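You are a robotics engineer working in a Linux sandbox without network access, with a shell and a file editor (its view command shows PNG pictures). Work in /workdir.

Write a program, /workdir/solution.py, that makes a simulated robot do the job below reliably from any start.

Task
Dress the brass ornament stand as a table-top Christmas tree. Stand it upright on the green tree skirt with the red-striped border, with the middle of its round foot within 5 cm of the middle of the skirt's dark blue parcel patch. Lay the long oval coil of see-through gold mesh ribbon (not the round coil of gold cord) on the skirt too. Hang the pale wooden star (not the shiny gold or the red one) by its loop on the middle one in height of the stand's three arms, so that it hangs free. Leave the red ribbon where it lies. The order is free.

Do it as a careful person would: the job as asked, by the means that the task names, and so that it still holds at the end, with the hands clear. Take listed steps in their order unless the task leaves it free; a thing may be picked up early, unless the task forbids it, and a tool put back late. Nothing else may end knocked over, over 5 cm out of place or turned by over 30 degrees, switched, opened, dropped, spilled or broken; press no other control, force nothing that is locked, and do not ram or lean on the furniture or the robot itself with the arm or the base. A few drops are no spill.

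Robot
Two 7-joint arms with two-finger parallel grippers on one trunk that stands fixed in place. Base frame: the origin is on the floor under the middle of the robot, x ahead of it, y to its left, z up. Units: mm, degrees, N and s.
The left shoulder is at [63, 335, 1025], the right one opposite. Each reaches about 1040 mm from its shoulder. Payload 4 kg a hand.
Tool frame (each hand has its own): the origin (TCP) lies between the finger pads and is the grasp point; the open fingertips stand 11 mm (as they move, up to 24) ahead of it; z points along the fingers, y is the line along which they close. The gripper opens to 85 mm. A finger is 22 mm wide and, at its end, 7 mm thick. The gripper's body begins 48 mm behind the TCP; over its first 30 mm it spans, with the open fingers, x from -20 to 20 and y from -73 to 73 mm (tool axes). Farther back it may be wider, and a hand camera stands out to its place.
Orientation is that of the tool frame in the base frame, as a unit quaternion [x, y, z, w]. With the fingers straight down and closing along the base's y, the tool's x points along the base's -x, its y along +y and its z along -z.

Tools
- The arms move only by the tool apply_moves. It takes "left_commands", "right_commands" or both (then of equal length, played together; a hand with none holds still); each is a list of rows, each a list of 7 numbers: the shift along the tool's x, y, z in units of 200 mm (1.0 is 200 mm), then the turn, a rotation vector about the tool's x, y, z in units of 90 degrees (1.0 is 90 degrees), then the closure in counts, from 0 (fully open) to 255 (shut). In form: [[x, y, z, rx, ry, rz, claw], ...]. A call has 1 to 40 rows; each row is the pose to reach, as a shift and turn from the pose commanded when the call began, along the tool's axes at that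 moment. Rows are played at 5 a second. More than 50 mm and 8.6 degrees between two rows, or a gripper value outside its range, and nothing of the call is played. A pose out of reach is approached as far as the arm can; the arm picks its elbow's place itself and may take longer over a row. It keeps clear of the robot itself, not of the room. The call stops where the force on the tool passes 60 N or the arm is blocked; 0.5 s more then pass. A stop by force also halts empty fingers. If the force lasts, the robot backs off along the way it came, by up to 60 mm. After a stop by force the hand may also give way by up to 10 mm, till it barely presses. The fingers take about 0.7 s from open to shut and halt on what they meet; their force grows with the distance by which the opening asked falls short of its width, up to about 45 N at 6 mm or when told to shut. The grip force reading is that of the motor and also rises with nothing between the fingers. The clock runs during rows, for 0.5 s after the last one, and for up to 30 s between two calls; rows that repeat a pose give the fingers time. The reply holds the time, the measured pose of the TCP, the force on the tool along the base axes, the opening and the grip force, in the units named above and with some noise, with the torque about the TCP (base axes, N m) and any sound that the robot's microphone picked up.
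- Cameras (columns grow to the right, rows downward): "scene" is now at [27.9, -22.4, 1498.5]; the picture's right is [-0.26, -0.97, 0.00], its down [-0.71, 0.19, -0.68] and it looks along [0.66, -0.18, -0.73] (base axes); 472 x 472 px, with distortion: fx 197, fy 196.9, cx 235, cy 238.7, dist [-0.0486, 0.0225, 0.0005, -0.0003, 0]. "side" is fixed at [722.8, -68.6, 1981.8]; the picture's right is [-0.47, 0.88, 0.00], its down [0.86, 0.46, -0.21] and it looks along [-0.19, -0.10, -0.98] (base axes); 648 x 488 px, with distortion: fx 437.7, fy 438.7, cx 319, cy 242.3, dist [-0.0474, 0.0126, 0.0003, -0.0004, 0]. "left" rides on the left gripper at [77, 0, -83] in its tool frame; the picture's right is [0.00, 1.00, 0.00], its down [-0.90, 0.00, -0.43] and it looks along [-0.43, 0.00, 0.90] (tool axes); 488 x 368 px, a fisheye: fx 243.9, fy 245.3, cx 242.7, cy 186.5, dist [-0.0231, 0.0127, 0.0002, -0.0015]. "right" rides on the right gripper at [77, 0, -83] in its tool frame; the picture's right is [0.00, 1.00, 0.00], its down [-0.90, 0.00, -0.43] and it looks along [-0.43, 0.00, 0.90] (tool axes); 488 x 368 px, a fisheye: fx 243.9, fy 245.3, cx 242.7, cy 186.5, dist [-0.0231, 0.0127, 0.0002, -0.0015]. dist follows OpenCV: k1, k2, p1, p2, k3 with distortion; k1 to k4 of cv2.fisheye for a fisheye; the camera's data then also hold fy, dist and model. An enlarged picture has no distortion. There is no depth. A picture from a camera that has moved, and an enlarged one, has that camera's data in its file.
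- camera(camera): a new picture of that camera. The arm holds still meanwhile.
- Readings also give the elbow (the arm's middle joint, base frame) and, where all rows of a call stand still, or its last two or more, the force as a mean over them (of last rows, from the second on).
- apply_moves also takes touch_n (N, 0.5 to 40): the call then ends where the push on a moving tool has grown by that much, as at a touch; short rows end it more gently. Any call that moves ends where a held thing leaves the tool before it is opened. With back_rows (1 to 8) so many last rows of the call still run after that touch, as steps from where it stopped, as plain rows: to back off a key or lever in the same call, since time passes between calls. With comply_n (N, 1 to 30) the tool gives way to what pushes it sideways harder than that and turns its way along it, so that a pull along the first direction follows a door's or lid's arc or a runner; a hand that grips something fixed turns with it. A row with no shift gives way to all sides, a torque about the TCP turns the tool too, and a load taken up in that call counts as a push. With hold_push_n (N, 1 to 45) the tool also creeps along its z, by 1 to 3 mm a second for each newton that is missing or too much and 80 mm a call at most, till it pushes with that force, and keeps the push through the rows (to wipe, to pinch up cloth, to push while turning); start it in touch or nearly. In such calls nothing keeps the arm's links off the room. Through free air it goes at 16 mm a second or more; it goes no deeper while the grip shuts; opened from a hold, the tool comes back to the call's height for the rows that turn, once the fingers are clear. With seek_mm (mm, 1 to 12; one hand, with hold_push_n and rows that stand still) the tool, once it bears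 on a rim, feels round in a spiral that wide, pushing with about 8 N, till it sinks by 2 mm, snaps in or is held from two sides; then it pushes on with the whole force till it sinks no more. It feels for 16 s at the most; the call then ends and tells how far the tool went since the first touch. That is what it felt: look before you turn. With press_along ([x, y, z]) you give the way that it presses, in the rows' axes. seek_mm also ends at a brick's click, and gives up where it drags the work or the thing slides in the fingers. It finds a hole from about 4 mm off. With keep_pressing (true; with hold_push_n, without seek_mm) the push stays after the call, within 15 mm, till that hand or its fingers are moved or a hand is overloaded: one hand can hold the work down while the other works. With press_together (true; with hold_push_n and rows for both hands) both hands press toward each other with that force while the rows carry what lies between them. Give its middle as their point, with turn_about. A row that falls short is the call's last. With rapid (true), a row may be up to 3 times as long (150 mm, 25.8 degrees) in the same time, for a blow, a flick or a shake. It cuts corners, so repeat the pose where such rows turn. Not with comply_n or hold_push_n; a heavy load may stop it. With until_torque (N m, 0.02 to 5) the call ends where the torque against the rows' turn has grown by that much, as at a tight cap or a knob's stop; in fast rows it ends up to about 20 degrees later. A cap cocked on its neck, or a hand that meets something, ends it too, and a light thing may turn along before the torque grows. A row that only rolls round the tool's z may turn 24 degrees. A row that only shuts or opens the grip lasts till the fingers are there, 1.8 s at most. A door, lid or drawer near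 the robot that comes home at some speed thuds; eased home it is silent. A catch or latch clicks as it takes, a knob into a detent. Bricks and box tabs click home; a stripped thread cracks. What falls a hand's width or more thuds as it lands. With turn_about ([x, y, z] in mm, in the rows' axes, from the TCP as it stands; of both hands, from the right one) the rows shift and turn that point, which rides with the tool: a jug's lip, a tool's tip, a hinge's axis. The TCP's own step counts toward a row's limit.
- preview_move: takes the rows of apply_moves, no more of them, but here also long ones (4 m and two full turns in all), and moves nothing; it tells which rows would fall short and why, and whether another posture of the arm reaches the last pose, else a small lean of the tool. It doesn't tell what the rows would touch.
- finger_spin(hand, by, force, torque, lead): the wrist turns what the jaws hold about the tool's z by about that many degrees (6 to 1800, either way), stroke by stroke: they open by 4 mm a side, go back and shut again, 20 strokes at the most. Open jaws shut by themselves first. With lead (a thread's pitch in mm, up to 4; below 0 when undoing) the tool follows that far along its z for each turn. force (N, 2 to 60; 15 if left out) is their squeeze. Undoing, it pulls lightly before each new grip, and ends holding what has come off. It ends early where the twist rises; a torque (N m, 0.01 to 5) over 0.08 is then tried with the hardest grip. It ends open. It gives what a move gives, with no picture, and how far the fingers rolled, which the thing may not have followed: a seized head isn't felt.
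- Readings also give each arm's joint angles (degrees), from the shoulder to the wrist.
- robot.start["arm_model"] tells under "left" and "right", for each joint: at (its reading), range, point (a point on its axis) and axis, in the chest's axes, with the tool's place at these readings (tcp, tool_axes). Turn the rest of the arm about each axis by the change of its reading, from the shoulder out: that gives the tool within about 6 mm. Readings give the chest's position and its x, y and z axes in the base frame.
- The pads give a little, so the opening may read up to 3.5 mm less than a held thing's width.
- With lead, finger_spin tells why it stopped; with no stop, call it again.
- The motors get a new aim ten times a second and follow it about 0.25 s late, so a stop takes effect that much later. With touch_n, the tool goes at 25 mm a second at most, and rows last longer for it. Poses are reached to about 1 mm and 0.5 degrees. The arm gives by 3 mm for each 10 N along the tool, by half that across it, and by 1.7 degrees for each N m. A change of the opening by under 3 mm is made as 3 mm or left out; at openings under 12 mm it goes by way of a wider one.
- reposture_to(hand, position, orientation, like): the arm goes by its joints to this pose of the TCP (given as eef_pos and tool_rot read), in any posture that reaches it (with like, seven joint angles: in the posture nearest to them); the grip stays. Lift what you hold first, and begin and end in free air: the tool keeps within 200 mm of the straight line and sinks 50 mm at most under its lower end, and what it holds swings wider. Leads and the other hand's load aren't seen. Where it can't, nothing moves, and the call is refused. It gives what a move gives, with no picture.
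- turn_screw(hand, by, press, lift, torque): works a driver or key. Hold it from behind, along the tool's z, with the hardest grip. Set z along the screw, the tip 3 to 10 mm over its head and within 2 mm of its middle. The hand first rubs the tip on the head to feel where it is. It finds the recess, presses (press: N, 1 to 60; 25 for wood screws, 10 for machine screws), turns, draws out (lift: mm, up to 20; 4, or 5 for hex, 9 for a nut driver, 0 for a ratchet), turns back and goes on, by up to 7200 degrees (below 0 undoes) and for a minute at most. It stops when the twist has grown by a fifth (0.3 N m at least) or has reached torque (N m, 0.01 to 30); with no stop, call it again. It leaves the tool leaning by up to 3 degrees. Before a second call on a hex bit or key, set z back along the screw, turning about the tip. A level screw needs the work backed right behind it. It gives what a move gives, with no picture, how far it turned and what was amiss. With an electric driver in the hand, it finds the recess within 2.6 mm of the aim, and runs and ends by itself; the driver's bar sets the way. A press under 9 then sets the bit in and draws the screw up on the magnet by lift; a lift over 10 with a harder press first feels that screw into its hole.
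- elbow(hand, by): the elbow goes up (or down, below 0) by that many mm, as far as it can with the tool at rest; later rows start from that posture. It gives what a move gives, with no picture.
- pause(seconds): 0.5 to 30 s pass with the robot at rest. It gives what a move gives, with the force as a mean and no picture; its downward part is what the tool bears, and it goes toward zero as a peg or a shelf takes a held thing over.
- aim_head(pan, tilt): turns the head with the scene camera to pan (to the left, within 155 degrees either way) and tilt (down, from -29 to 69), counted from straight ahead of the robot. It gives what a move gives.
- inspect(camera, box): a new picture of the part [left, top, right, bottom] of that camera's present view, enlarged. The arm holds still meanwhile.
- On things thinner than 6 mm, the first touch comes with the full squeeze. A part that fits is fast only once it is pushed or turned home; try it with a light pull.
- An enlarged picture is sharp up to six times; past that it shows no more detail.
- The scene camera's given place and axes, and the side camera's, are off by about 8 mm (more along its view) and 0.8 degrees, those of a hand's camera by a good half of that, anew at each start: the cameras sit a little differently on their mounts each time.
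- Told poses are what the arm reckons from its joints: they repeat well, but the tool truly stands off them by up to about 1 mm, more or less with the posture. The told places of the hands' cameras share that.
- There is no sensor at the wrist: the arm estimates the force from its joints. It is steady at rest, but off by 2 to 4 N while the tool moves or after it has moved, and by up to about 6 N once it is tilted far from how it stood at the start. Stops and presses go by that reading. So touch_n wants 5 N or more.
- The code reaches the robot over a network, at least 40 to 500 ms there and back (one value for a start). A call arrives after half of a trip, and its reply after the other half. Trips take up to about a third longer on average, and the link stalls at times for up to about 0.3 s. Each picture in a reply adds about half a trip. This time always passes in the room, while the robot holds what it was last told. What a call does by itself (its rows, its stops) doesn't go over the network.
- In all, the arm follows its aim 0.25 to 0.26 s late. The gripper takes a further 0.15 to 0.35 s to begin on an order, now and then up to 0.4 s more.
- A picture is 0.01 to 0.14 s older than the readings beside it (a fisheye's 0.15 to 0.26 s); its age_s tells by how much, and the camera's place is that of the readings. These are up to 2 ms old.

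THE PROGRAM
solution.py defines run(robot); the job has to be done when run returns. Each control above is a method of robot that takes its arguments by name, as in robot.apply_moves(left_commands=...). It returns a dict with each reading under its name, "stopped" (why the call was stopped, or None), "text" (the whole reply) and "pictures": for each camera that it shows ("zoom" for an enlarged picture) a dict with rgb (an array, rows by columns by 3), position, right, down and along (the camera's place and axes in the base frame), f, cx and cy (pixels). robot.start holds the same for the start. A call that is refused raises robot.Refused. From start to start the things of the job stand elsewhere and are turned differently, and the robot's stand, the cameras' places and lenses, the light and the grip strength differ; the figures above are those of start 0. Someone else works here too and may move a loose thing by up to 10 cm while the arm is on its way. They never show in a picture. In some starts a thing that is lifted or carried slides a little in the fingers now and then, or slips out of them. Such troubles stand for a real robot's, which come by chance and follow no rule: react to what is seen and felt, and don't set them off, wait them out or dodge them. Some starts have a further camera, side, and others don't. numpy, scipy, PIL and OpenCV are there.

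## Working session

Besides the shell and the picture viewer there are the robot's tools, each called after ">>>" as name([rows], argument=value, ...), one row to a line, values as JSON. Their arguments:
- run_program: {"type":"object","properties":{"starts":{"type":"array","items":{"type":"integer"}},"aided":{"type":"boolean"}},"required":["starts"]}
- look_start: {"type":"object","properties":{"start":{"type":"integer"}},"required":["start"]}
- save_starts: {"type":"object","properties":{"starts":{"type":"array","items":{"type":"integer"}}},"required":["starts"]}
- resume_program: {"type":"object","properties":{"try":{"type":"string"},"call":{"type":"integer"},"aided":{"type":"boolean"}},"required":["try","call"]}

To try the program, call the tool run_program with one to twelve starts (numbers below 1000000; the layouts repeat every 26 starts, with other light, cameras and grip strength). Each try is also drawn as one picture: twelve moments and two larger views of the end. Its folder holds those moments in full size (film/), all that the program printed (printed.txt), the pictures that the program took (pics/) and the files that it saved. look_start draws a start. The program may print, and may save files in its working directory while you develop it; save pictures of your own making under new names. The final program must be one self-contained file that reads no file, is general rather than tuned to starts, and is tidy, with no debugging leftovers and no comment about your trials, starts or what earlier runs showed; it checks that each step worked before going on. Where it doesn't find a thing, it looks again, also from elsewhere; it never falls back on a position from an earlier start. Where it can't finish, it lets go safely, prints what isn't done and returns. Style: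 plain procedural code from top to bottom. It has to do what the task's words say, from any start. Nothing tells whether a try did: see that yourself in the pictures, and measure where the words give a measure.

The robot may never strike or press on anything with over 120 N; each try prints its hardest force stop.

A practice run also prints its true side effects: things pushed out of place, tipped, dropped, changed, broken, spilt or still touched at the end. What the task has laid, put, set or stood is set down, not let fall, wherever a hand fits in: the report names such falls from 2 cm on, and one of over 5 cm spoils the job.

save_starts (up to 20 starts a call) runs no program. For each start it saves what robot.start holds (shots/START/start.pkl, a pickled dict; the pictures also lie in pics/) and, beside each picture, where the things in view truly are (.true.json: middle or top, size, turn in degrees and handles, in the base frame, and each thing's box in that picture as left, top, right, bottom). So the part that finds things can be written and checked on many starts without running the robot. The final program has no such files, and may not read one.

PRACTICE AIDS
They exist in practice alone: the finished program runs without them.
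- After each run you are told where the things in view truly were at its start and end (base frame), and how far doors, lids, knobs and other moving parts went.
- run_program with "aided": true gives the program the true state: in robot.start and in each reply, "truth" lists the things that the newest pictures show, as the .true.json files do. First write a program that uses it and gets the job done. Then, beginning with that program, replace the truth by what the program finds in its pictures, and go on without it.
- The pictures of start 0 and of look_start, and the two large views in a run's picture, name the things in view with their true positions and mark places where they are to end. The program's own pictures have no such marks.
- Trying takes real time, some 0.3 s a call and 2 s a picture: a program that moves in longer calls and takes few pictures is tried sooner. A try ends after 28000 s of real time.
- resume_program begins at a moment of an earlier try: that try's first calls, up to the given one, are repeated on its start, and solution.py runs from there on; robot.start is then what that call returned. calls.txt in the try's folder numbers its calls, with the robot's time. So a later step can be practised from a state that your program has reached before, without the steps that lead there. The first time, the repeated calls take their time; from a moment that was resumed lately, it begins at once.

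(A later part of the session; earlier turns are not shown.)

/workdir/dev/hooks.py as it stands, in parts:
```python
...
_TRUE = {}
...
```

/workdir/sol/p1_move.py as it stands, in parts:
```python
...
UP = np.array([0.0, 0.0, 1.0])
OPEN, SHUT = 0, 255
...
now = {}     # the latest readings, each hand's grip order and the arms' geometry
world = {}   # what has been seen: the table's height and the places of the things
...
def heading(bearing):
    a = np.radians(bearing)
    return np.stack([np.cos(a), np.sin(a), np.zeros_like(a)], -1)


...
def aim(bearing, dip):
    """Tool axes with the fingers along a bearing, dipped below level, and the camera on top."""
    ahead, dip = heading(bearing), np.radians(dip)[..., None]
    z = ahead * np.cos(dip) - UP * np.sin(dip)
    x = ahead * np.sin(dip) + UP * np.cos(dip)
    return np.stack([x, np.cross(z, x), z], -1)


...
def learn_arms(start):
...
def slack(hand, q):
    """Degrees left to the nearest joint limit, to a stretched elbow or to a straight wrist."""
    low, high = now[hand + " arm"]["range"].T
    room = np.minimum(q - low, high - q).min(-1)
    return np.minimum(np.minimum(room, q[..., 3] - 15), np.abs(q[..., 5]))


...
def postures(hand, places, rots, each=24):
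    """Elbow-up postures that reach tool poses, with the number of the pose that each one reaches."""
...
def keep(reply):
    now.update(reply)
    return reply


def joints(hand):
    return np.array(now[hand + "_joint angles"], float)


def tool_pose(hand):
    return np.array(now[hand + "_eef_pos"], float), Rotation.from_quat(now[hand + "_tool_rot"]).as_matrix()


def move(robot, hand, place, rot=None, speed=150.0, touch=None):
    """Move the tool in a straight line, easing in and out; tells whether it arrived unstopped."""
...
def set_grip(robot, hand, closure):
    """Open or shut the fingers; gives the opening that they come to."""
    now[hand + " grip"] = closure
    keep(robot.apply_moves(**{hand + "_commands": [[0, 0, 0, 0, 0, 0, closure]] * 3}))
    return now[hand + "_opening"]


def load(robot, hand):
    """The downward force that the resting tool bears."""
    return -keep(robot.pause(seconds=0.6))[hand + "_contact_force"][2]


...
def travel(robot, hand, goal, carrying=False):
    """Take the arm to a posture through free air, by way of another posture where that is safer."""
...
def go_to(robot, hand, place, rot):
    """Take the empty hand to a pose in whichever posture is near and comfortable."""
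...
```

View /workdir/view/a.png

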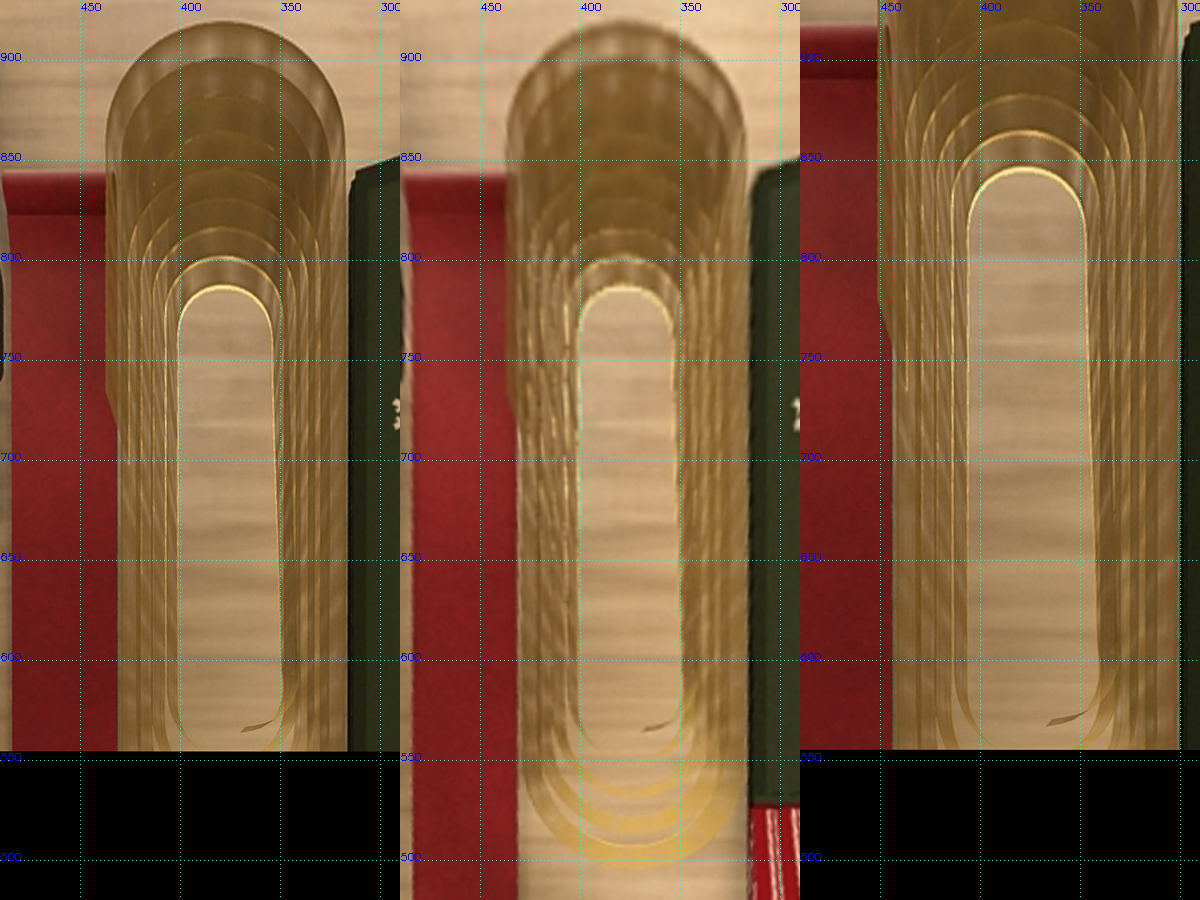

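```bash
cd /workdir; cat > dev/ex4.py <<'E'

def look(robot, cam, tag, box=None):
    now['tag'] = tag
    r = robot.inspect(camera=cam, box=box) if box else robot.camera(camera=cam)
    return list(r['pictures'].values())[0]
def tr_stand():
    st = _TRUE['brass ornament stand']
    return np.array([*(np.array(st['centre']) + 17.5 * heading(st['yaw']))[:2], st['foot_top_z'][0], st['yaw'] + 115])
def run(robot):
    keep(robot.start); learn_arms(robot.start)
    now['left grip'] = now['right grip'] = OPEN
    world['table'] = 760.
    world['stand'] = tr_stand()
    star = np.array(_TRUE['wooden star ornament']['centre']) + [0, 15, -4]
    world['table edge'] = star[0] - 65
    coil = np.array(_TRUE['gold wired mesh ribbon']['centre']) * [1, 1, 0] + [0, 0, 760]
    for h in ('left', 'right'):
        move(robot, h, tool_pose(h)[0] * [1, 1, 0] + 1240 * UP)
    def both():
        look(robot, 'left', 'coil'); print({k: v for k, v in _TRUE['gold wired mesh ribbon'].items() if k not in ('box', 'name')})
        c = look(robot, 'side', 'coil')
    R = aim(0., 75.)
    go_to(robot, 'left', coil + [0, 0, 200], R)
    Rr = Rotation.from_rotvec([-25, 0, 0], degrees=True).as_matrix() @ R
    def tip(R, p): return p - R @ [0, -42.5, 11]
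    print(R, Rr)
    move(robot, 'left', tip(Rr, coil + [42, 75, 100]), Rr)
    move(robot, 'left', tip(Rr, coil + [42, 75, 25]), Rr, speed=60)
    look(robot, 'left', 'coil')
    move(robot, 'left', tip(Rr, coil + [42, 10, 25]), Rr, speed=40)
    both()
    move(robot, 'left', tip(R, coil + [42, 10, 25]), R, speed=40)
    move(robot, 'left', tip(R, coil + [42, 35, 22]), R, speed=40)
    look(robot, 'left', 'coil')
    set_grip(robot, 'left', SHUT)
    look(robot, 'left', 'coil')
    g = tool_pose('left')[0]
    move(robot, 'left', g + [0, 0, 45], R, speed=50)
    both()
    R2 = aim(-45., 75.)
    move(robot, 'left', coil + [-45, -420, g[2] - 760 + 45], R2, speed=100)
    both()
    move(robot, 'left', tool_pose('left')[0] - 33 * UP, R2, speed=20, touch=6)
    set_grip(robot, 'left', OPEN)
    look(robot, 'left', 'coil')
    move(robot, 'left', tool_pose('left')[0] + 200 * UP, R2, speed=100)
    both()
    go_to(robot, 'left', np.array([330, 600, 1150.]), aim(30., 80.))
    # star
    R = aim(-90., 90.)
    g = star + [0, 12.6, 0]
    go_to(robot, 'right', g + 130 * UP, R)
    set_grip(robot, 'right', 55)
    for z in (30, 24, 21, 19, 17, 15):
        move(robot, 'right', g + z * UP, R); print(z, now['right_eef_pos'], load(robot, 'right'))
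        if load(robot, 'right') < -4: break
    move(robot, 'right', g + 30 * UP, R)
    move(robot, 'right', g + 5 * UP, R, speed=8, touch=6); print(now['right_eef_pos'])
    move(robot, 'right', g + 23 * UP, R)
    set_grip(robot, 'right', SHUT); print(now['right_eef_pos'])
    move(robot, 'right', g + 100 * UP, R)
    look(robot, 'right', 'star'); print(_TRUE['wooden star ornament'])
    s = world['stand']; d = heading(s[3]); R = aim(s[3] + 180, 15.)
    loop = 73.6 * R[:, 0] + 19 * R[:, 2]
    pre = s[:3] + 264 * UP + 150 * d - loop
    q, _ = postures('right', pre, R, each=80)
    q = q[np.argmax(np.minimum(slack('right', q), 30) - 0.2 * np.abs(q[:, 2]) - 0.05 * np.abs(q - joints('right')).sum(1))]
    print('travel', travel(robot, 'right', q, carrying=True))
    look(robot, 'right', 'hang'); print(_TRUE['wooden star ornament'])
    move(robot, 'right', pre - 85 * d, R, speed=25, touch=6)
    look(robot, 'right', 'hang'); print(_TRUE['wooden star ornament'])
    move(robot, 'right', pre - 85 * d - 17 * UP, R, speed=25, touch=6)
    look(robot, 'right', 'hang'); print(_TRUE['wooden star ornament'])
    set_grip(robot, 'right', OPEN)
    move(robot, 'right', pre + 10 * d - 17 * UP, R, speed=60)
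    for k in range(3):
        look(robot, 'right', 'hang'); print(_TRUE['wooden star ornament']); robot.pause(seconds=2)
E
cat sol/p1_move.py dev/ex4.py dev/hooks.py > solution.py; python3 -c "import solution"
cat > dev/cat.py <<'E'
import sys, numpy as np, cv2
from PIL import Image
out=sys.argv[1]; nc=int(sys.argv[2]); fs=sys.argv[3:]
import os
W=int(os.environ.get('W',400)); H=int(os.environ.get('H',W*3//4))
nr=(len(fs)+nc-1)//nc
M=np.zeros((nr*H,nc*W,3),np.uint8)
for k,f in enumerate(fs):
    im=np.array(Image.open(f).convert('RGB')); s=min(W/im.shape[1],H/im.shape[0])
    im=cv2.resize(im,(int(im.shape[1]*s),int(im.shape[0]*s)),interpolation=cv2.INTER_AREA)
    cv2.putText(im,f.split('/')[1].split('_')[-1]+' '+f.split('/')[-1][:-4],(5,15),0,0.5,(0,255,255),1)
    M[k//nc*H:k//nc*H+im.shape[0],k%nc*W:k%nc*W+im.shape[1]]=im
Image.fromarray(M).save('view/'+out+'.png'); print(M.shape)
E
```

```text
(no output)
```

>>> run_program(starts=[20], aided=true)

```text
start 20: the program ran to its end; ended at 117 s after 66 calls; force stops 0; side effects: none; picture: runs/007_start20/film.png
truly, at the start (base frame, mm): brass ornament stand middle [798.0, -410.0, 952.0], turned 59.0 degrees; tree skirt middle [776.0, 65.0, 766.0], its own corners [[629.0, -86.0, 771.0], [630.0, -86.0, 776.0], [629.0, -86.0, 762.0], [629.0, -86.0, 767.0]], 26% lying open; gold wired mesh ribbon middle [758.0, 381.0, 792.0], its own corners [[620.0, 375.0, 760.0], [620.0, 375.0, 823.0], [781.0, 442.0, 823.0], [781.0, 442.0, 760.0]], 14% lying open; wooden star ornament middle [480.0, -103.0, 764.0], turned 180.0 degrees; middle arm of the stand top [737.0, -388.0, 1022.0], turned -96.0 degrees
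truly, at the end (base frame, mm): brass ornament stand middle [798.0, -410.0, 952.0], turned 59.0 degrees; tree skirt middle [776.0, 65.0, 766.0], its own corners [[629.0, -86.0, 771.0], [630.0, -86.0, 776.0], [629.0, -86.0, 762.0], [629.0, -86.0, 767.0]], 26% lying open; gold wired mesh ribbon middle [697.0, 9.0, 805.0], its own corners [[657.0, 105.0, 795.0], [599.0, 89.0, 816.0], [697.0, -5.0, 827.0], [724.0, 31.0, 784.0]], 35% lying open; wooden star ornament middle [481.0, -103.0, 764.0], turned 180.0 degrees; middle arm of the stand top [737.0, -388.0, 1022.0], turned -96.0 degrees
truly, parts that move: middle back drawer slides from 0 (shut) to 320 (open) mm: 0 at the start, 0 to 0 on the way, 0 at the end; right back drawer slides from 0 (shut) to 320 (open) mm: 0 at the start, 0 to 0 on the way, 0 at the end
1, 97, -1, 41, -120] F[0.5, 0.7, 2.7] o67.3/0 stopped in row 7 (right hand): the force on the tool changed by as much as was asked; the commanded pose now lies on the row's line, as far along as the tool got 
[479.7, -76.0, 785.1]
   #46 t80 apply_ r p[480, -76, 785] q[32, 43, 1, 96, -1, 41, -120] F[-0.2, -0.9, 4.8] o67.6/1  
   #47 t83 apply_ r p[481, -74, 792] q[32, 42, 1, 96, -1, 41, -120] F[-3.0, 1.2, 18.3] o0.0/20  
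[481.1, -73.6, 792.0]
   #48 t84 apply_ r p[479, -76, 835] q[32, 38, 2, 94, -2, 48, -120] F[0.2, 0.4, 0.4] o0.0/19 stopped in row 3 (right hand): the held thing left the tool; the commanded pose is now the measured one 
{'name': 'wooden star ornament', 'centre': [481.0, -103.0, 764.0], 'size': [80.0, 8.0, 114.0], 'yaw': 180.0, 'tilt': 90, 'foot_top_z': [760.0, 768.0]}
   #50 t87 repost r p[509, -109, 848] q[24, 29, -1, 114, -2, 16, -90] F[1.0, 0.7, -0.5] o0.0/19  
   #51 t90 repost r p[508, -141, 903] q[14, 21, -8, 134, 4, -16, -66] F[0.2, 1.7, -0.1] o0.0/19  
   #52 t92 repost r p[592, -238, 921] q[3, 30, -6, 138, 0, -46, -32] F[-0.1, 2.6, 0.5] o0.0/19  
   #53 t95 repost r p[620, -375, 958] q[-7, 39, -5, 141, -4, -76, 3] F[1.4, 0.0, 0.9] o0.0/19  
travel True
{'name': 'wooden star ornament', 'centre': [481.0, -103.0, 764.0], 'size': [80.0, 8.0, 114.0], 'yaw': 180.0, 'tilt': 90, 'foot_top_z': [760.0, 768.0]}
   #55 t101 apply_ r p[706, -384, 958] q[-8, 41, -4, 126, -2, -62, 4] F[1.2, 1.4, -0.1] o0.0/19  
{'name': 'wooden star ornament', 'centre': [481.0, -103.0, 764.0], 'size': [80.0, 8.0, 114.0], 'yaw': 180.0, 'tilt': 90, 'foot_top_z': [760.0, 768.0]}
   #57 t103 apply_ r p[705, -384, 940] q[-7, 44, -4, 126, -3, -64, 4] F[2.3, 1.3, 1.4] o0.0/19  
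{'name': 'wooden star ornament', 'centre': [481.0, -103.0, 764.0], 'size': [80.0, 8.0, 114.0], 'yaw': 180.0, 'tilt': 90, 'foot_top_z': [760.0, 768.0]}
   #59 t105 apply_ r p[705, -384, 940] q[-7, 44, -4, 126, -3, -64, 4] F[2.1, 1.3, 1.5] o84.7/0  
   #60 t108 apply_ r p[610, -375, 941] q[-6, 43, -4, 143, -4, -81, 3] F[0.8, 1.6, 1.0] o84.7/0  
{'name': 'wooden star ornament', 'centre': [481.0, -103.0, 764.0], 'size': [80.0, 8.0, 114.0], 'yaw': 180.0, 'tilt': 90, 'foot_top_z': [760.0, 768.0]}
{'name': 'wooden star ornament', 'centre': [481.0, -103.0, 764.0], 'size': [80.0, 8.0, 114.0], 'yaw': 180.0, 'tilt': 90, 'foot_top_z': [760.0, 768.0]}
{'name': 'wooden star ornament', 'centre': [481.0, -103.0, 764.0], 'size': [80.0, 8.0, 114.0], 'yaw': 180.0, 'tilt': 90, 'foot_top_z': [760.0, 768.0]}
cpu 2 s
```

```bash
cd /workdir; cut -c1-280 runs/007_start20/printed.txt | sed -n 13,62p; python3 dev/cat.py a 4 $(ls runs/007_start20/pics/*.png | grep -v /000_ | head -12)
```

```text
   #8 t19 apply_ l p[797, 423, 811] q[-23, 70, -17, 39, -12, 65, 19] F[1.8, -2.5, 1.3] o85.3/0  
      ## TRUE gold wired mesh ribbon [758.0, 381.0, 792.0] -> [758.0, 351.0, 792.0] None None
   #10 t23 apply_ l p[797, 357, 813] q[-19, 67, -18, 46, -13, 59, 16] F[2.8, -1.6, 0.1] o85.3/0  
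{'centre': [758.0, 351.0, 792.0], 'corners': [[559.0, 332.0, 761.0], [944.0, 327.0, 761.0], [952.0, 392.0, 761.0], [566.0, 398.0, 823.0]], 'top_z': 826.0, 'own_corners': [[623.0, 353.0, 764.0], [623.0, 345.0, 826.0], [781.0, 390.0, 824.0], [782.0, 389.0, 761.0]], 'lies_open': 0.1
      ## TRUE gold wired mesh ribbon [758.0, 351.0, 792.0] -> [757.0, 343.0, 797.0] None None
   #13 t25 apply_ l p[797, 348, 796] q[-2, 62, -1, 53, 0, 50, 2] F[1.6, -1.2, -0.6] o85.3/0  
      ## TRUE gold wired mesh ribbon [757.0, 343.0, 797.0] -> [758.0, 356.0, 792.0] None None
   #14 t27 apply_ l p[797, 374, 792] q[-5, 62, -2, 52, 0, 51, 4] F[1.1, -1.3, -0.5] o85.3/0  
      ## TRUE gold wired mesh ribbon [758.0, 356.0, 792.0] -> [759.0, 348.0, 793.0] None None
   #16 t30 apply_ l p[797, 374, 792] q[-4, 62, -1, 52, 0, 51, 3] F[0.4, -2.0, -0.2] o2.9/30  
      ## TRUE gold wired mesh ribbon [759.0, 348.0, 793.0] -> [759.0, 339.0, 818.0] None None
   #18 t32 apply_ l p[797, 374, 837] q[-4, 59, -1, 50, 0, 56, 4] F[1.2, -1.5, -1.5] o2.9/30  
{'centre': [759.0, 339.0, 818.0], 'corners': [[560.0, 303.0, 825.0], [942.0, 297.0, 825.0], [951.0, 385.0, 801.0], [564.0, 390.0, 800.0]], 'top_z': 882.0, 'own_corners': [[637.0, 385.0, 769.0], [622.0, 356.0, 823.0], [779.0, 375.0, 867.0], [779.0, 375.0, 805.0]], 'lies_open': 0.1
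      ## TRUE gold wired mesh ribbon [759.0, 339.0, 818.0] -> [703.0, 9.0, 816.0] None None
   #21 t40 apply_ l p[712, -39, 840] q[24, 62, -11, 44, 6, 60, 15] F[1.8, 0.2, -0.6] o2.9/30  
{'centre': [703.0, 9.0, 816.0], 'corners': [[740.0, -155.0, 852.0], [902.0, -31.0, 812.0], [627.0, 226.0, 809.0], [541.0, 42.0, 847.0]], 'top_z': 884.0, 'own_corners': [[684.0, 116.0, 791.0], [634.0, 108.0, 829.0], [700.0, -25.0, 870.0], [702.0, -25.0, 808.0]], 'lies_open': 0.32}
      ## TRUE gold wired mesh ribbon [703.0, 8.0, 816.0] -> [701.0, 6.0, 801.0] None None
   #24 t44 apply_ l p[712, -38, 808] q[24, 64, -11, 46, 6, 56, 14] F[1.3, -1.7, 0.7] o2.9/30  
      ## TRUE gold wired mesh ribbon [701.0, 6.0, 801.0] -> [699.0, 10.0, 804.0] None None
   #25 t46 apply_ l p[712, -38, 807] q[24, 64, -11, 46, 6, 56, 15] F[1.4, -1.4, -1.8] o85.3/0  
   #27 t50 apply_ l p[712, -38, 1007] q[26, 61, -11, 15, 5, 90, 16] F[1.2, -0.4, 1.2] o85.3/0  
{'centre': [697.0, 9.0, 805.0], 'corners': [[726.0, -168.0, 840.0], [907.0, -32.0, 805.0], [618.0, 234.0, 813.0], [532.0, 34.0, 841.0]], 'top_z': 864.0, 'own_corners': [[657.0, 105.0, 795.0], [599.0, 89.0, 816.0], [697.0, -5.0, 827.0], [724.0, 31.0, 784.0]], 'lies_open': 0.35}
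   #30 t54 repost l p[436, 505, 1223] q[-28, 3, 2, 73, -6, 87, 17] F[0.7, -2.2, -1.5] o85.3/0  
   #31 t56 repost l p[330, 600, 1150] q[-37, 2, 11, 87, -4, 82, 18] F[1.4, -1.2, -0.1] o85.3/0  
   #32 t59 repost r p[510, -410, 1070] q[-11, 20, -2, 77, 0, 83, -126] F[0.2, 1.4, -1.1] o85.3/0  
   #33 t62 repost r p[480, -76, 890] q[31, 34, 0, 91, 0, 56, -121] F[-0.4, 1.4, 1.3] o85.3/0  
   #34 t64 apply_ r p[480, -76, 890] q[31, 34, 0, 91, 0, 56, -121] F[0.4, 1.0, 1.3] o67.3/0  
   #35 t66 apply_ r p[480, -74, 790] q[32, 42, 1, 96, -1, 41, -120] F[0.5, 0.7, 0.9] o67.3/0  
30 [480.4, -74.5, 789.6] 0.2
   #38 t69 apply_ r p[480, -75, 785] q[32, 43, 1, 96, -1, 41, -120] F[0.3, -0.4, 3.7] o67.6/1  
24 [480.2, -75.4, 784.9] -3.9
   #41 t73 apply_ r p[481, -75, 785] q[32, 43, 1, 96, -1, 41, -120] F[-1.5, -0.4, 10.5] o67.6/2  
21 [481.3, -75.3, 785.1] -7.0
   #44 t77 apply_ r p[479, -76, 785] q[32, 43, 1, 97, -1, 41, -120] F[0.7, 1.2, 1.7] o68.4/1 stopped in row 2 (right hand): the held thing left the tool; the commanded pose is now the measured one 
   #45 t79 apply_ r p[480, -76, 785] q[32, 43, 1, 97, -1, 41, -120] F[0.5, 0.7, 2.7] o67.3/0 stopped in row 7 (right hand): the force on the tool changed by as much as was asked; the commanded pose now lies on the row's line, as far along as the tool got 
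[479.7, -76.0, 785.1]
   #46 t80 apply_ r p[480, -76, 785] q[32, 43, 1, 96, -1, 41, -120] F[-0.2, -0.9, 4.8] o67.6/1  
   #47 t83 apply_ r p[481, -74, 792] q[32, 42, 1, 96, -1, 41, -120] F[-3.0, 1.2, 18.3] o0.0/20  
[481.1, -73.6, 792.0]
   #48 t84 apply_ r p[479, -76, 835] q[32, 38, 2, 94, -2, 48, -120] F[0.2, 0.4, 0.4] o0.0/19 stopped in row 3 (right hand): the held thing left the tool; the commanded pose is now the measured one 
{'name': 'wooden star ornament', 'centre': [481.0, -103.0, 764.0], 'size': [80.0, 8.0, 114.0], 'yaw': 180.0, 'tilt': 90, 'foot_top_z': [760.0, 768.0]}
   #50 t87 repost r p[509, -109, 848] q[24, 29, -1, 114, -2, 16, -90] F[1.0, 0.7, -0.5] o0.0/19  
   #51 t90 repost r p[508, -141, 903] q[14, 21, -8, 134, 4, -16, -66] F[0.2, 1.7, -0.1] o0.0/19  
   #52 t92 repost r p[592, -238, 921] q[3, 30, -6, 138, 0, -46, -32] F[-0.1, 2.6, 0.5] o0.0/19  
   #53 t95 repost r p[620, -375, 958] q[-7, 39, -5, 141, -4, -76, 3] F[1.4, 0.0, 0.9] o0.0/19  
travel True
{'name': 'wooden star ornament', 'centre': [481.0, -103.0, 764.0], 'size': [80.0, 8.0, 114.0], 'yaw': 180.0, 'tilt': 90, 'foot_top_z': [760.0, 768.0]}
   #55 t101 apply_ r p[706, -384, 958] q[-8, 41, -4, 126, -2, -62, 4] F[1.2, 1.4, -0.1] o0.0/19  
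{'name': 'wooden star ornament', 'centre': [481.0, -103.0, 764.0], 'size': [80.0, 8.0, 114.0], 'yaw': 180.0, 'tilt': 90, 'foot_top_z': [760.0, 768.0]}
   #57 t103 apply_ r p[705, -384, 940] q[-7, 44, -4, 126, -3, -64, 4] F[2.3, 1.3, 1.4] o0.0/19  
(900, 1600, 3)
```

View /workdir/view/a.png

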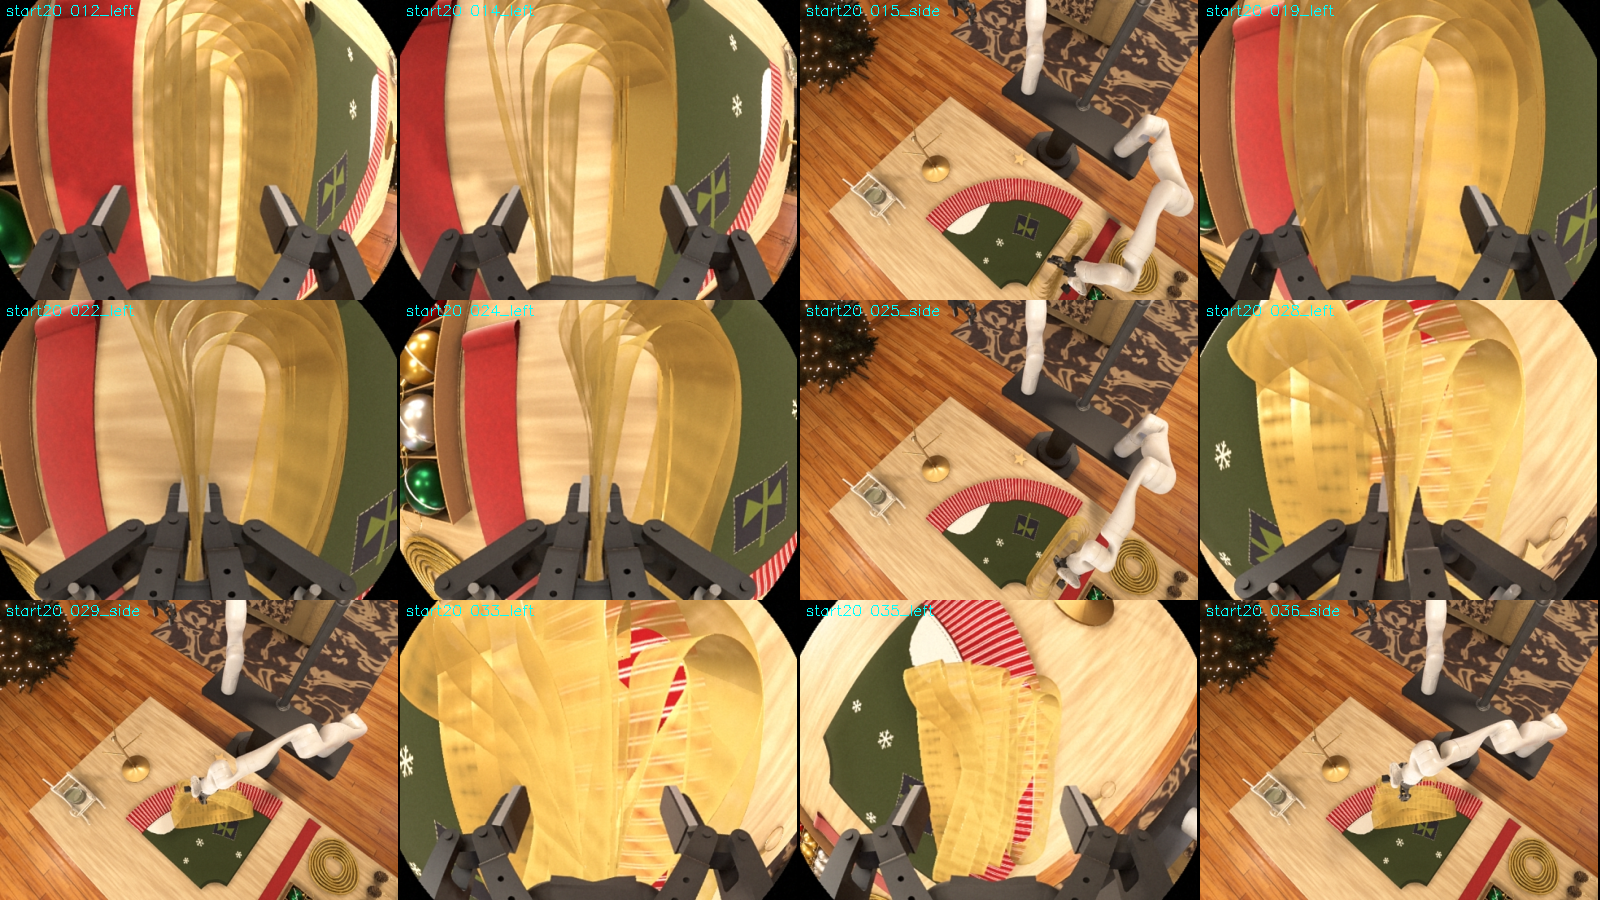

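```bash
cd /workdir; python3 - <<'E'
s=open('dev/ex4.py').read()
a=s.index("    R = aim(0., 75.)"); b=s.index("    # star")
new='''    V = {-144: 1, 32: 2, 88: 3}[int(_TRUE['brass ornament stand']['yaw'])]
    R = aim(0., 70.)
    go_to(robot, 'left', coil + [0, 0, 200], R)
    g = coil + [42, 42, 34]
    move(robot, 'left', g + 70 * UP, R)
    move(robot, 'left', g, R, speed=50)
    set_grip(robot, 'left', SHUT)
    lift = {1: 140, 2: 75, 3: 100}[V]
    roll = Rotation.from_rotvec([{1: 0, 2: -35, 3: -20}[V], 0, 0], degrees=True).as_matrix()
    move(robot, 'left', g + [0, -10, lift], roll @ R, speed=50)
    both()
    Z = Rotation.from_rotvec([0, 0, -40], degrees=True).as_matrix()
    e = coil + [-50, -400, 44] + Z @ [42, 42, 0]
    move(robot, 'left', e + Z @ [0, -60, lift], Z @ roll @ R, speed=100)
    both()
    move(robot, 'left', e + Z @ [0, -50, lift * 0.6], Z @ roll @ R, speed=50)
    move(robot, 'left', e, Z @ R, speed=40)
    look(robot, 'left', 'coil')
    set_grip(robot, 'left', 80)
    move(robot, 'left', tool_pose('left')[0] + 200 * UP - 60 * heading(-40.), Z @ R, speed=100)
    set_grip(robot, 'left', OPEN)
    both()
    if V != 1: return
    go_to(robot, 'left', np.array([330, 600, 1150.]), aim(30., 80.))
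'''
s=s[:a]+new+s[b:]
s=s.replace("[0, 15, -4]","[0, 23, -4]").replace("set_grip(robot, 'right', 55)","set_grip(robot, 'right', 0)").replace("(30, 24, 21, 19, 17, 15)","(30, 21, 18, 15, 13, 11, 9)")
open('dev/ex4.py','w').write(s)
E
cat sol/p1_move.py dev/ex4.py dev/hooks.py > solution.py; python3 -c "import solution"
```

```text
(no output)
```

>>> run_program(starts=[0,3,5], aided=true)

```text
start 0: the program crashed; ended at 121 s after 60 calls; force stops 0; side effects: none; picture: runs/008_start0/film.png
truly, at the start (base frame, mm): brass ornament stand middle [489.0, -442.0, 952.0], turned -144.0 degrees; tree skirt middle [726.0, 65.0, 766.0], its own corners [[579.0, -86.0, 771.0], [580.0, -86.0, 776.0], [579.0, -86.0, 762.0], [579.0, -86.0, 767.0]], 26% lying open; gold wired mesh ribbon middle [708.0, 381.0, 792.0], its own corners [[570.0, 375.0, 760.0], [570.0, 375.0, 823.0], [731.0, 442.0, 823.0], [731.0, 442.0, 760.0]], 14% lying open; wooden star ornament middle [430.0, -103.0, 764.0], turned 180.0 degrees; middle arm of the stand top [536.0, -486.0, 1022.0], turned 61.0 degrees
truly, at the end (base frame, mm): brass ornament stand middle [489.0, -442.0, 952.0], turned -144.0 degrees; tree skirt middle [726.0, 65.0, 766.0], its own corners [[579.0, -86.0, 771.0], [580.0, -86.0, 776.0], [579.0, -86.0, 762.0], [579.0, -86.0, 767.0]], 26% lying open; gold wired mesh ribbon middle [657.0, -24.0, 806.0], its own corners [[569.0, 81.0, 776.0], [563.0, 73.0, 838.0], [712.0, 4.0, 833.0], [706.0, -2.0, 771.0]], 16% lying open; wooden star ornament middle [434.0, -103.0, 764.0], turned -180.0 degrees; middle arm of the stand top [536.0, -486.0, 1022.0], turned 61.0 degrees; right back drawer middle [554.0, -42.0, 584.0], slid to 0.0 (shut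 0.0, open 320.0); gold cord garland middle [514.0, 647.0, 765.0]
truly, parts that move: right back drawer slides from 0 (shut) to 320 (open) mm: 0 at the start, 0 to 0 on the way, 0 at the end
-67.6, 773.5] -1.0
   #49 t103 apply_ r p[430, -67, 770] q[38, 41, 4, 105, -5, 34, -120] F[0.7, 1.2, 3.1] o85.1/0  
11 [429.5, -66.7, 770.4] -1.5
   #52 t107 apply_ r p[430, -67, 770] q[38, 41, 5, 105, -6, 34, -121] F[0.8, 2.3, 4.6] o85.1/1  
9 [429.8, -67.0, 770.4] -4.8
   #55 t111 apply_ r p[430, -68, 789] q[38, 39, 5, 104, -5, 36, -120] F[0.6, 1.4, 1.1] o85.1/0  
   #56 t116 apply_ r p[430, -67, 771] q[38, 41, 5, 105, -6, 34, -120] F[1.1, 0.1, 1.7] o85.1/1 stopped in row 19 (right hand): the force on the tool changed by as much as was asked; the commanded pose now lies on the row's line, as far along as the tool got 
[430.3, -67.4, 770.6]
   #57 t117 apply_ r p[430, -68, 783] q[39, 40, 5, 105, -6, 36, -120] F[2.1, 0.9, 0.5] o85.1/0  
      ## TRUE wooden star ornament [430.0, -103.0, 764.0] -> [434.0, -103.0, 764.0] -180.0 90
   #58 t120 apply_ r p[430, -66, 792] q[39, 39, 5, 104, -6, 37, -120] F[1.3, 1.0, 1.4] o0.0/33 stopped in row 1 (right hand): the held thing left the tool; the commanded pose is now the measured one 
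[429.6, -66.1, 791.6]
   #59 t121 apply_ r p[430, -67, 821] q[39, 36, 6, 103, -5, 42, -120] F[2.9, 0.9, 0.4] o0.0/34 stopped in row 2 (right hand): the held thing left the tool; the commanded pose is now the measured one 
{'name': 'wooden star ornament', 'centre': [434.0, -103.0, 764.0], 'size': [80.0, 8.0, 114.0], 'yaw': -180.0, 'tilt': 90, 'foot_top_z': [760.0, 768.0]}
cpu 2 s
Traceback (most recent call last):
  File "solution.py", line 399, in run
    _run(_Spy(robot))
    ~~~~^^^^^^^^^^^^^
  File "solution.py", line 347, in run
    q = q[np.argmax(np.minimum(slack('right', q), 30) - 0.2 * np.abs(q[:, 2]) - 0.05 * np.abs(q - joints('right')).sum(1))]
          ~~~~~~~~~^^^^^^^^^^^^^^^^^^^^^^^^^^^^^^^^^^^^^^^^^^^^^^^^^^^^^^^^^^^^^^^^^^^^^^^^^^^^^^^^^^^^^^^^^^^^^^^^^^^^^^^
ValueError: attempt to get argmax of an empty sequence

start 3: the program ran to its end; ended at 47 s after 23 calls; force stops 0; side effects: none; picture: runs/008_start3/film.png
truly, at the start (base frame, mm): brass ornament stand middle [580.0, -359.0, 952.0], turned 32.0 degrees; tree skirt middle [676.0, 66.0, 766.0], its own corners [[529.0, -86.0, 771.0], [530.0, -85.0, 776.0], [529.0, -86.0, 762.0], [529.0, -86.0, 767.0]], 26% lying open; gold wired mesh ribbon middle [658.0, 382.0, 792.0], its own corners [[519.0, 375.0, 760.0], [519.0, 375.0, 823.0], [681.0, 442.0, 823.0], [681.0, 442.0, 760.0]], 14% lying open; wooden star ornament middle [380.0, -103.0, 764.0], turned -180.0 degrees; middle arm of the stand top [536.0, -312.0, 1022.0], turned -123.0 degrees
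truly, at the end (base frame, mm): brass ornament stand middle [580.0, -359.0, 952.0], turned 32.0 degrees; tree skirt middle [676.0, 66.0, 766.0], its own corners [[529.0, -86.0, 771.0], [530.0, -85.0, 776.0], [529.0, -86.0, 762.0], [529.0, -86.0, 767.0]], 26% lying open; gold wired mesh ribbon middle [613.0, -8.0, 806.0], its own corners [[568.0, 95.0, 778.0], [528.0, 98.0, 824.0], [685.0, 22.0, 825.0], [662.0, 2.0, 771.0]], 21% lying open; wooden star ornament middle [380.0, -103.0, 764.0], turned -180.0 degrees; middle arm of the stand top [536.0, -312.0, 1022.0], turned -123.0 degrees; right back drawer middle [504.0, -42.0, 584.0], slid to 0.0 (shut 0.0, open 320.0)
truly, parts that move: right back drawer slides from 0 (shut) to 320 (open) mm: 0 at the start, 0 to 0 on the way, 0 at the end
65, 0, 94, 109] F[-0.4, -0.6, 1.8] o85.3/0  
   #4 t8 repost l p[555, 182, 1099] q[14, 21, -2, 71, -2, 78, 76] F[1.2, -1.1, 0.9] o85.3/0  
   #5 t11 repost l p[622, 270, 1028] q[4, 26, 0, 79, -3, 61, 42] F[0.3, -0.1, 0.7] o85.3/0  
   #6 t14 repost l p[658, 382, 960] q[-5, 30, 2, 86, -5, 44, 9] F[-0.4, 0.9, 2.9] o85.3/0  
   #7 t16 apply_ l p[700, 425, 863] q[-10, 43, 0, 82, -6, 36, 15] F[0.6, -0.5, 3.2] o85.3/0  
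   #8 t19 apply_ l p[699, 423, 794] q[-10, 49, 0, 85, -7, 27, 15] F[0.4, -0.1, 2.6] o85.3/0  
   #9 t21 apply_ l p[699, 423, 794] q[-10, 49, 0, 85, -7, 27, 15] F[0.4, 0.1, 2.6] o2.9/27  
      ## TRUE gold wired mesh ribbon [658.0, 380.0, 792.0] -> [655.0, 387.0, 851.0] None None
   #10 t24 apply_ l p[700, 414, 869] q[-38, 55, -26, 71, -23, 52, 31] F[-0.4, -0.5, -0.2] o2.9/27  
{'centre': [655.0, 387.0, 850.0], 'corners': [[824.0, 316.0, 863.0], [852.0, 396.0, 827.0], [487.0, 473.0, 789.0], [466.0, 381.0, 820.0]], 'top_z': 921.0, 'own_corners': [[546.0, 393.0, 760.0], [527.0, 417.0, 816.0], [682.0, 432.0, 892.0], [681.0, 396.0, 840.0]], 'lies_open': 0.19}
      ## TRUE gold wired mesh ribbon [655.0, 387.0, 850.0] -> [585.0, -38.0, 850.0] None None
   #13 t32 apply_ l p[631, -60, 879] q[6, 59, -30, 61, -16, 54, 22] F[0.1, -0.9, -0.1] o2.9/27  
{'centre': [585.0, -38.0, 850.0], 'corners': [[651.0, -194.0, 846.0], [733.0, -155.0, 838.0], [522.0, 169.0, 812.0], [458.0, 122.0, 809.0]], 'top_z': 923.0, 'own_corners': [[564.0, 73.0, 775.0], [533.0, 85.0, 829.0], [629.0, -35.0, 902.0], [607.0, -61.0, 849.0]], 'lies_open': 0.19}
      ## TRUE gold wired mesh ribbon [585.0, -38.0, 850.0] -> [582.0, -37.0, 834.0] None None
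   #16 t35 apply_ l p[635, -51, 849] q[5, 62, -30, 61, -16, 54, 25] F[0.1, -0.8, 1.7] o2.9/27  
      ## TRUE gold wired mesh ribbon [582.0, -37.0, 834.0] -> [611.0, -8.0, 808.0] None None
   #17 t38 apply_ l p[667, -13, 804] q[24, 54, -7, 72, 2, 35, 12] F[1.0, -1.1, 3.1] o2.9/26  
   #19 t40 apply_ l p[668, -12, 804] q[24, 54, -7, 72, 2, 35, 12] F[0.1, -1.0, 2.7] o58.5/0  
   #20 t44 apply_ l p[621, 25, 1005] q[22, 34, -8, 72, 1, 55, 12] F[0.0, 0.4, 1.6] o58.5/0  
   #21 t46 apply_ l p[621, 25, 1004] q[22, 34, -8, 71, 1, 56, 12] F[-0.1, 0.4, 1.6] o85.3/0  
{'centre': [613.0, -8.0, 806.0], 'corners': [[681.0, -173.0, 786.0], [754.0, -99.0, 837.0], [521.0, 188.0, 803.0], [457.0, 122.0, 805.0]], 'top_z': 864.0, 'own_corners': [[568.0, 95.0, 778.0], [528.0, 98.0, 824.0], [685.0, 22.0, 825.0], [662.0, 2.0, 771.0]], 'lies_open': 0.21}
cpu 1 s

start 5: the program ran to its end; ended at 46 s after 23 calls; force stops 0; side effects: none; picture: runs/008_start5/film.png
truly, at the start (base frame, mm): brass ornament stand middle [617.0, -277.0, 952.0], turned 88.0 degrees; tree skirt middle [726.0, 65.0, 766.0], its own corners [[579.0, -86.0, 771.0], [580.0, -86.0, 776.0], [579.0, -86.0, 762.0], [579.0, -86.0, 767.0]], 26% lying open; gold wired mesh ribbon middle [708.0, 381.0, 792.0], its own corners [[570.0, 375.0, 760.0], [570.0, 375.0, 823.0], [731.0, 442.0, 823.0], [731.0, 442.0, 760.0]], 14% lying open; wooden star ornament middle [430.0, -103.0, 764.0], turned 180.0 degrees; middle arm of the stand top [554.0, -287.0, 1022.0], turned -67.0 degrees
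truly, at the end (base frame, mm): brass ornament stand middle [617.0, -277.0, 952.0], turned 88.0 degrees; tree skirt middle [726.0, 65.0, 766.0], its own corners [[579.0, -86.0, 771.0], [580.0, -86.0, 776.0], [579.0, -86.0, 762.0], [579.0, -86.0, 767.0]], 26% lying open; gold wired mesh ribbon middle [655.0, -22.0, 806.0], its own corners [[568.0, 71.0, 782.0], [539.0, 65.0, 832.0], [716.0, 10.0, 832.0], [706.0, 0.0, 771.0]], 17% lying open; wooden star ornament middle [430.0, -103.0, 764.0], turned 180.0 degrees; middle arm of the stand top [554.0, -287.0, 1022.0], turned -67.0 degrees; right back drawer middle [554.0, -42.0, 584.0], slid to 0.0 (shut 0.0, open 320.0)
truly, parts that move: right back drawer slides from 0 (shut) to 320 (open) mm: 0 at the start, 0 to 0 on the way, 0 at the end
 65, 0, 95, 111] F[-0.7, 1.8, -0.1] o85.2/0  
   #4 t9 repost l p[569, 192, 1107] q[13, 22, -1, 68, -2, 80, 77] F[-1.3, 0.9, 0.0] o85.2/0  
   #5 t12 repost l p[653, 274, 1034] q[5, 30, 2, 71, -4, 65, 43] F[-0.6, 1.3, -0.2] o85.2/0  
   #6 t14 repost l p[708, 381, 960] q[-5, 36, 2, 75, -4, 49, 8] F[-0.3, 1.5, -1.3] o85.2/0  
   #7 t16 apply_ l p[750, 423, 863] q[-9, 48, 0, 70, -5, 42, 12] F[-0.5, 2.0, 0.5] o85.2/0  
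   #8 t18 apply_ l p[750, 422, 794] q[-9, 54, 0, 73, -5, 34, 12] F[-1.6, 1.5, 0.1] o85.2/0  
   #9 t21 apply_ l p[750, 423, 794] q[-9, 54, 0, 73, -5, 34, 12] F[-1.5, 1.5, 0.2] o2.9/37  
      ## TRUE gold wired mesh ribbon [708.0, 381.0, 792.0] -> [706.0, 381.0, 871.0] None None
   #10 t25 apply_ l p[750, 414, 895] q[-24, 51, -14, 63, -16, 53, 21] F[0.9, 2.7, 0.5] o2.9/37  
{'centre': [706.0, 381.0, 871.0], 'corners': [[876.0, 313.0, 872.0], [902.0, 399.0, 853.0], [527.0, 467.0, 835.0], [508.0, 378.0, 847.0]], 'top_z': 930.0, 'own_corners': [[606.0, 403.0, 760.0], [581.0, 409.0, 818.0], [731.0, 424.0, 921.0], [731.0, 402.0, 862.0]], 'lies_open': 0.18}
      ## TRUE gold wired mesh ribbon [706.0, 381.0, 871.0] -> [627.0, -56.0, 880.0] None None
   #13 t33 apply_ l p[679, -60, 905] q[15, 57, -20, 50, -9, 60, 16] F[0.3, 2.6, -0.1] o2.9/38  
{'centre': [627.0, -56.0, 880.0], 'corners': [[714.0, -216.0, 877.0], [789.0, -165.0, 861.0], [547.0, 126.0, 845.0], [474.0, 71.0, 854.0]], 'top_z': 942.0, 'own_corners': [[603.0, 51.0, 771.0], [584.0, 71.0, 827.0], [672.0, -41.0, 931.0], [658.0, -57.0, 872.0]], 'lies_open': 0.19}
      ## TRUE gold wired mesh ribbon [627.0, -56.0, 881.0] -> [630.0, -49.0, 846.0] None None
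   #16 t35 apply_ l p[685, -52, 864] q[14, 60, -20, 52, -9, 56, 18] F[-0.1, 2.0, 1.6] o2.9/38  
      ## TRUE gold wired mesh ribbon [630.0, -49.0, 846.0] -> [655.0, -23.0, 806.0] None None
   #17 t39 apply_ l p[717, -15, 804] q[22, 59, -8, 58, 2, 43, 14] F[-0.8, 0.5, 1.3] o2.9/38  
   #19 t41 apply_ l p[718, -14, 804] q[22, 60, -7, 58, 2, 43, 13] F[-1.0, 1.6, -0.4] o58.8/0  
   #20 t45 apply_ l p[671, 25, 1004] q[20, 40, -9, 60, 1, 60, 14] F[-0.5, 1.5, 0.3] o58.8/0  
   #21 t46 apply_ l p[671, 25, 1004] q[20, 40, -9, 60, 1, 60, 14] F[-0.6, 1.5, 0.2] o85.2/0  
{'centre': [655.0, -22.0, 806.0], 'corners': [[756.0, -181.0, 778.0], [812.0, -115.0, 836.0], [536.0, 133.0, 837.0], [483.0, 68.0, 779.0]], 'top_z': 844.0, 'own_corners': [[568.0, 71.0, 782.0], [539.0, 65.0, 832.0], [716.0, 10.0, 832.0], [706.0, 0.0, 771.0]], 'lies_open': 0.17}
cpu 1 s
```

```bash
cd /workdir; python3 dev/cat.py a 4 $(for s in 0 3 5; do ls runs/008_start$s/pics/*.png | grep -v /000_ | sed -n '3p;5p;6p;7p'; done)
```

```text
(900, 1600, 3)
```

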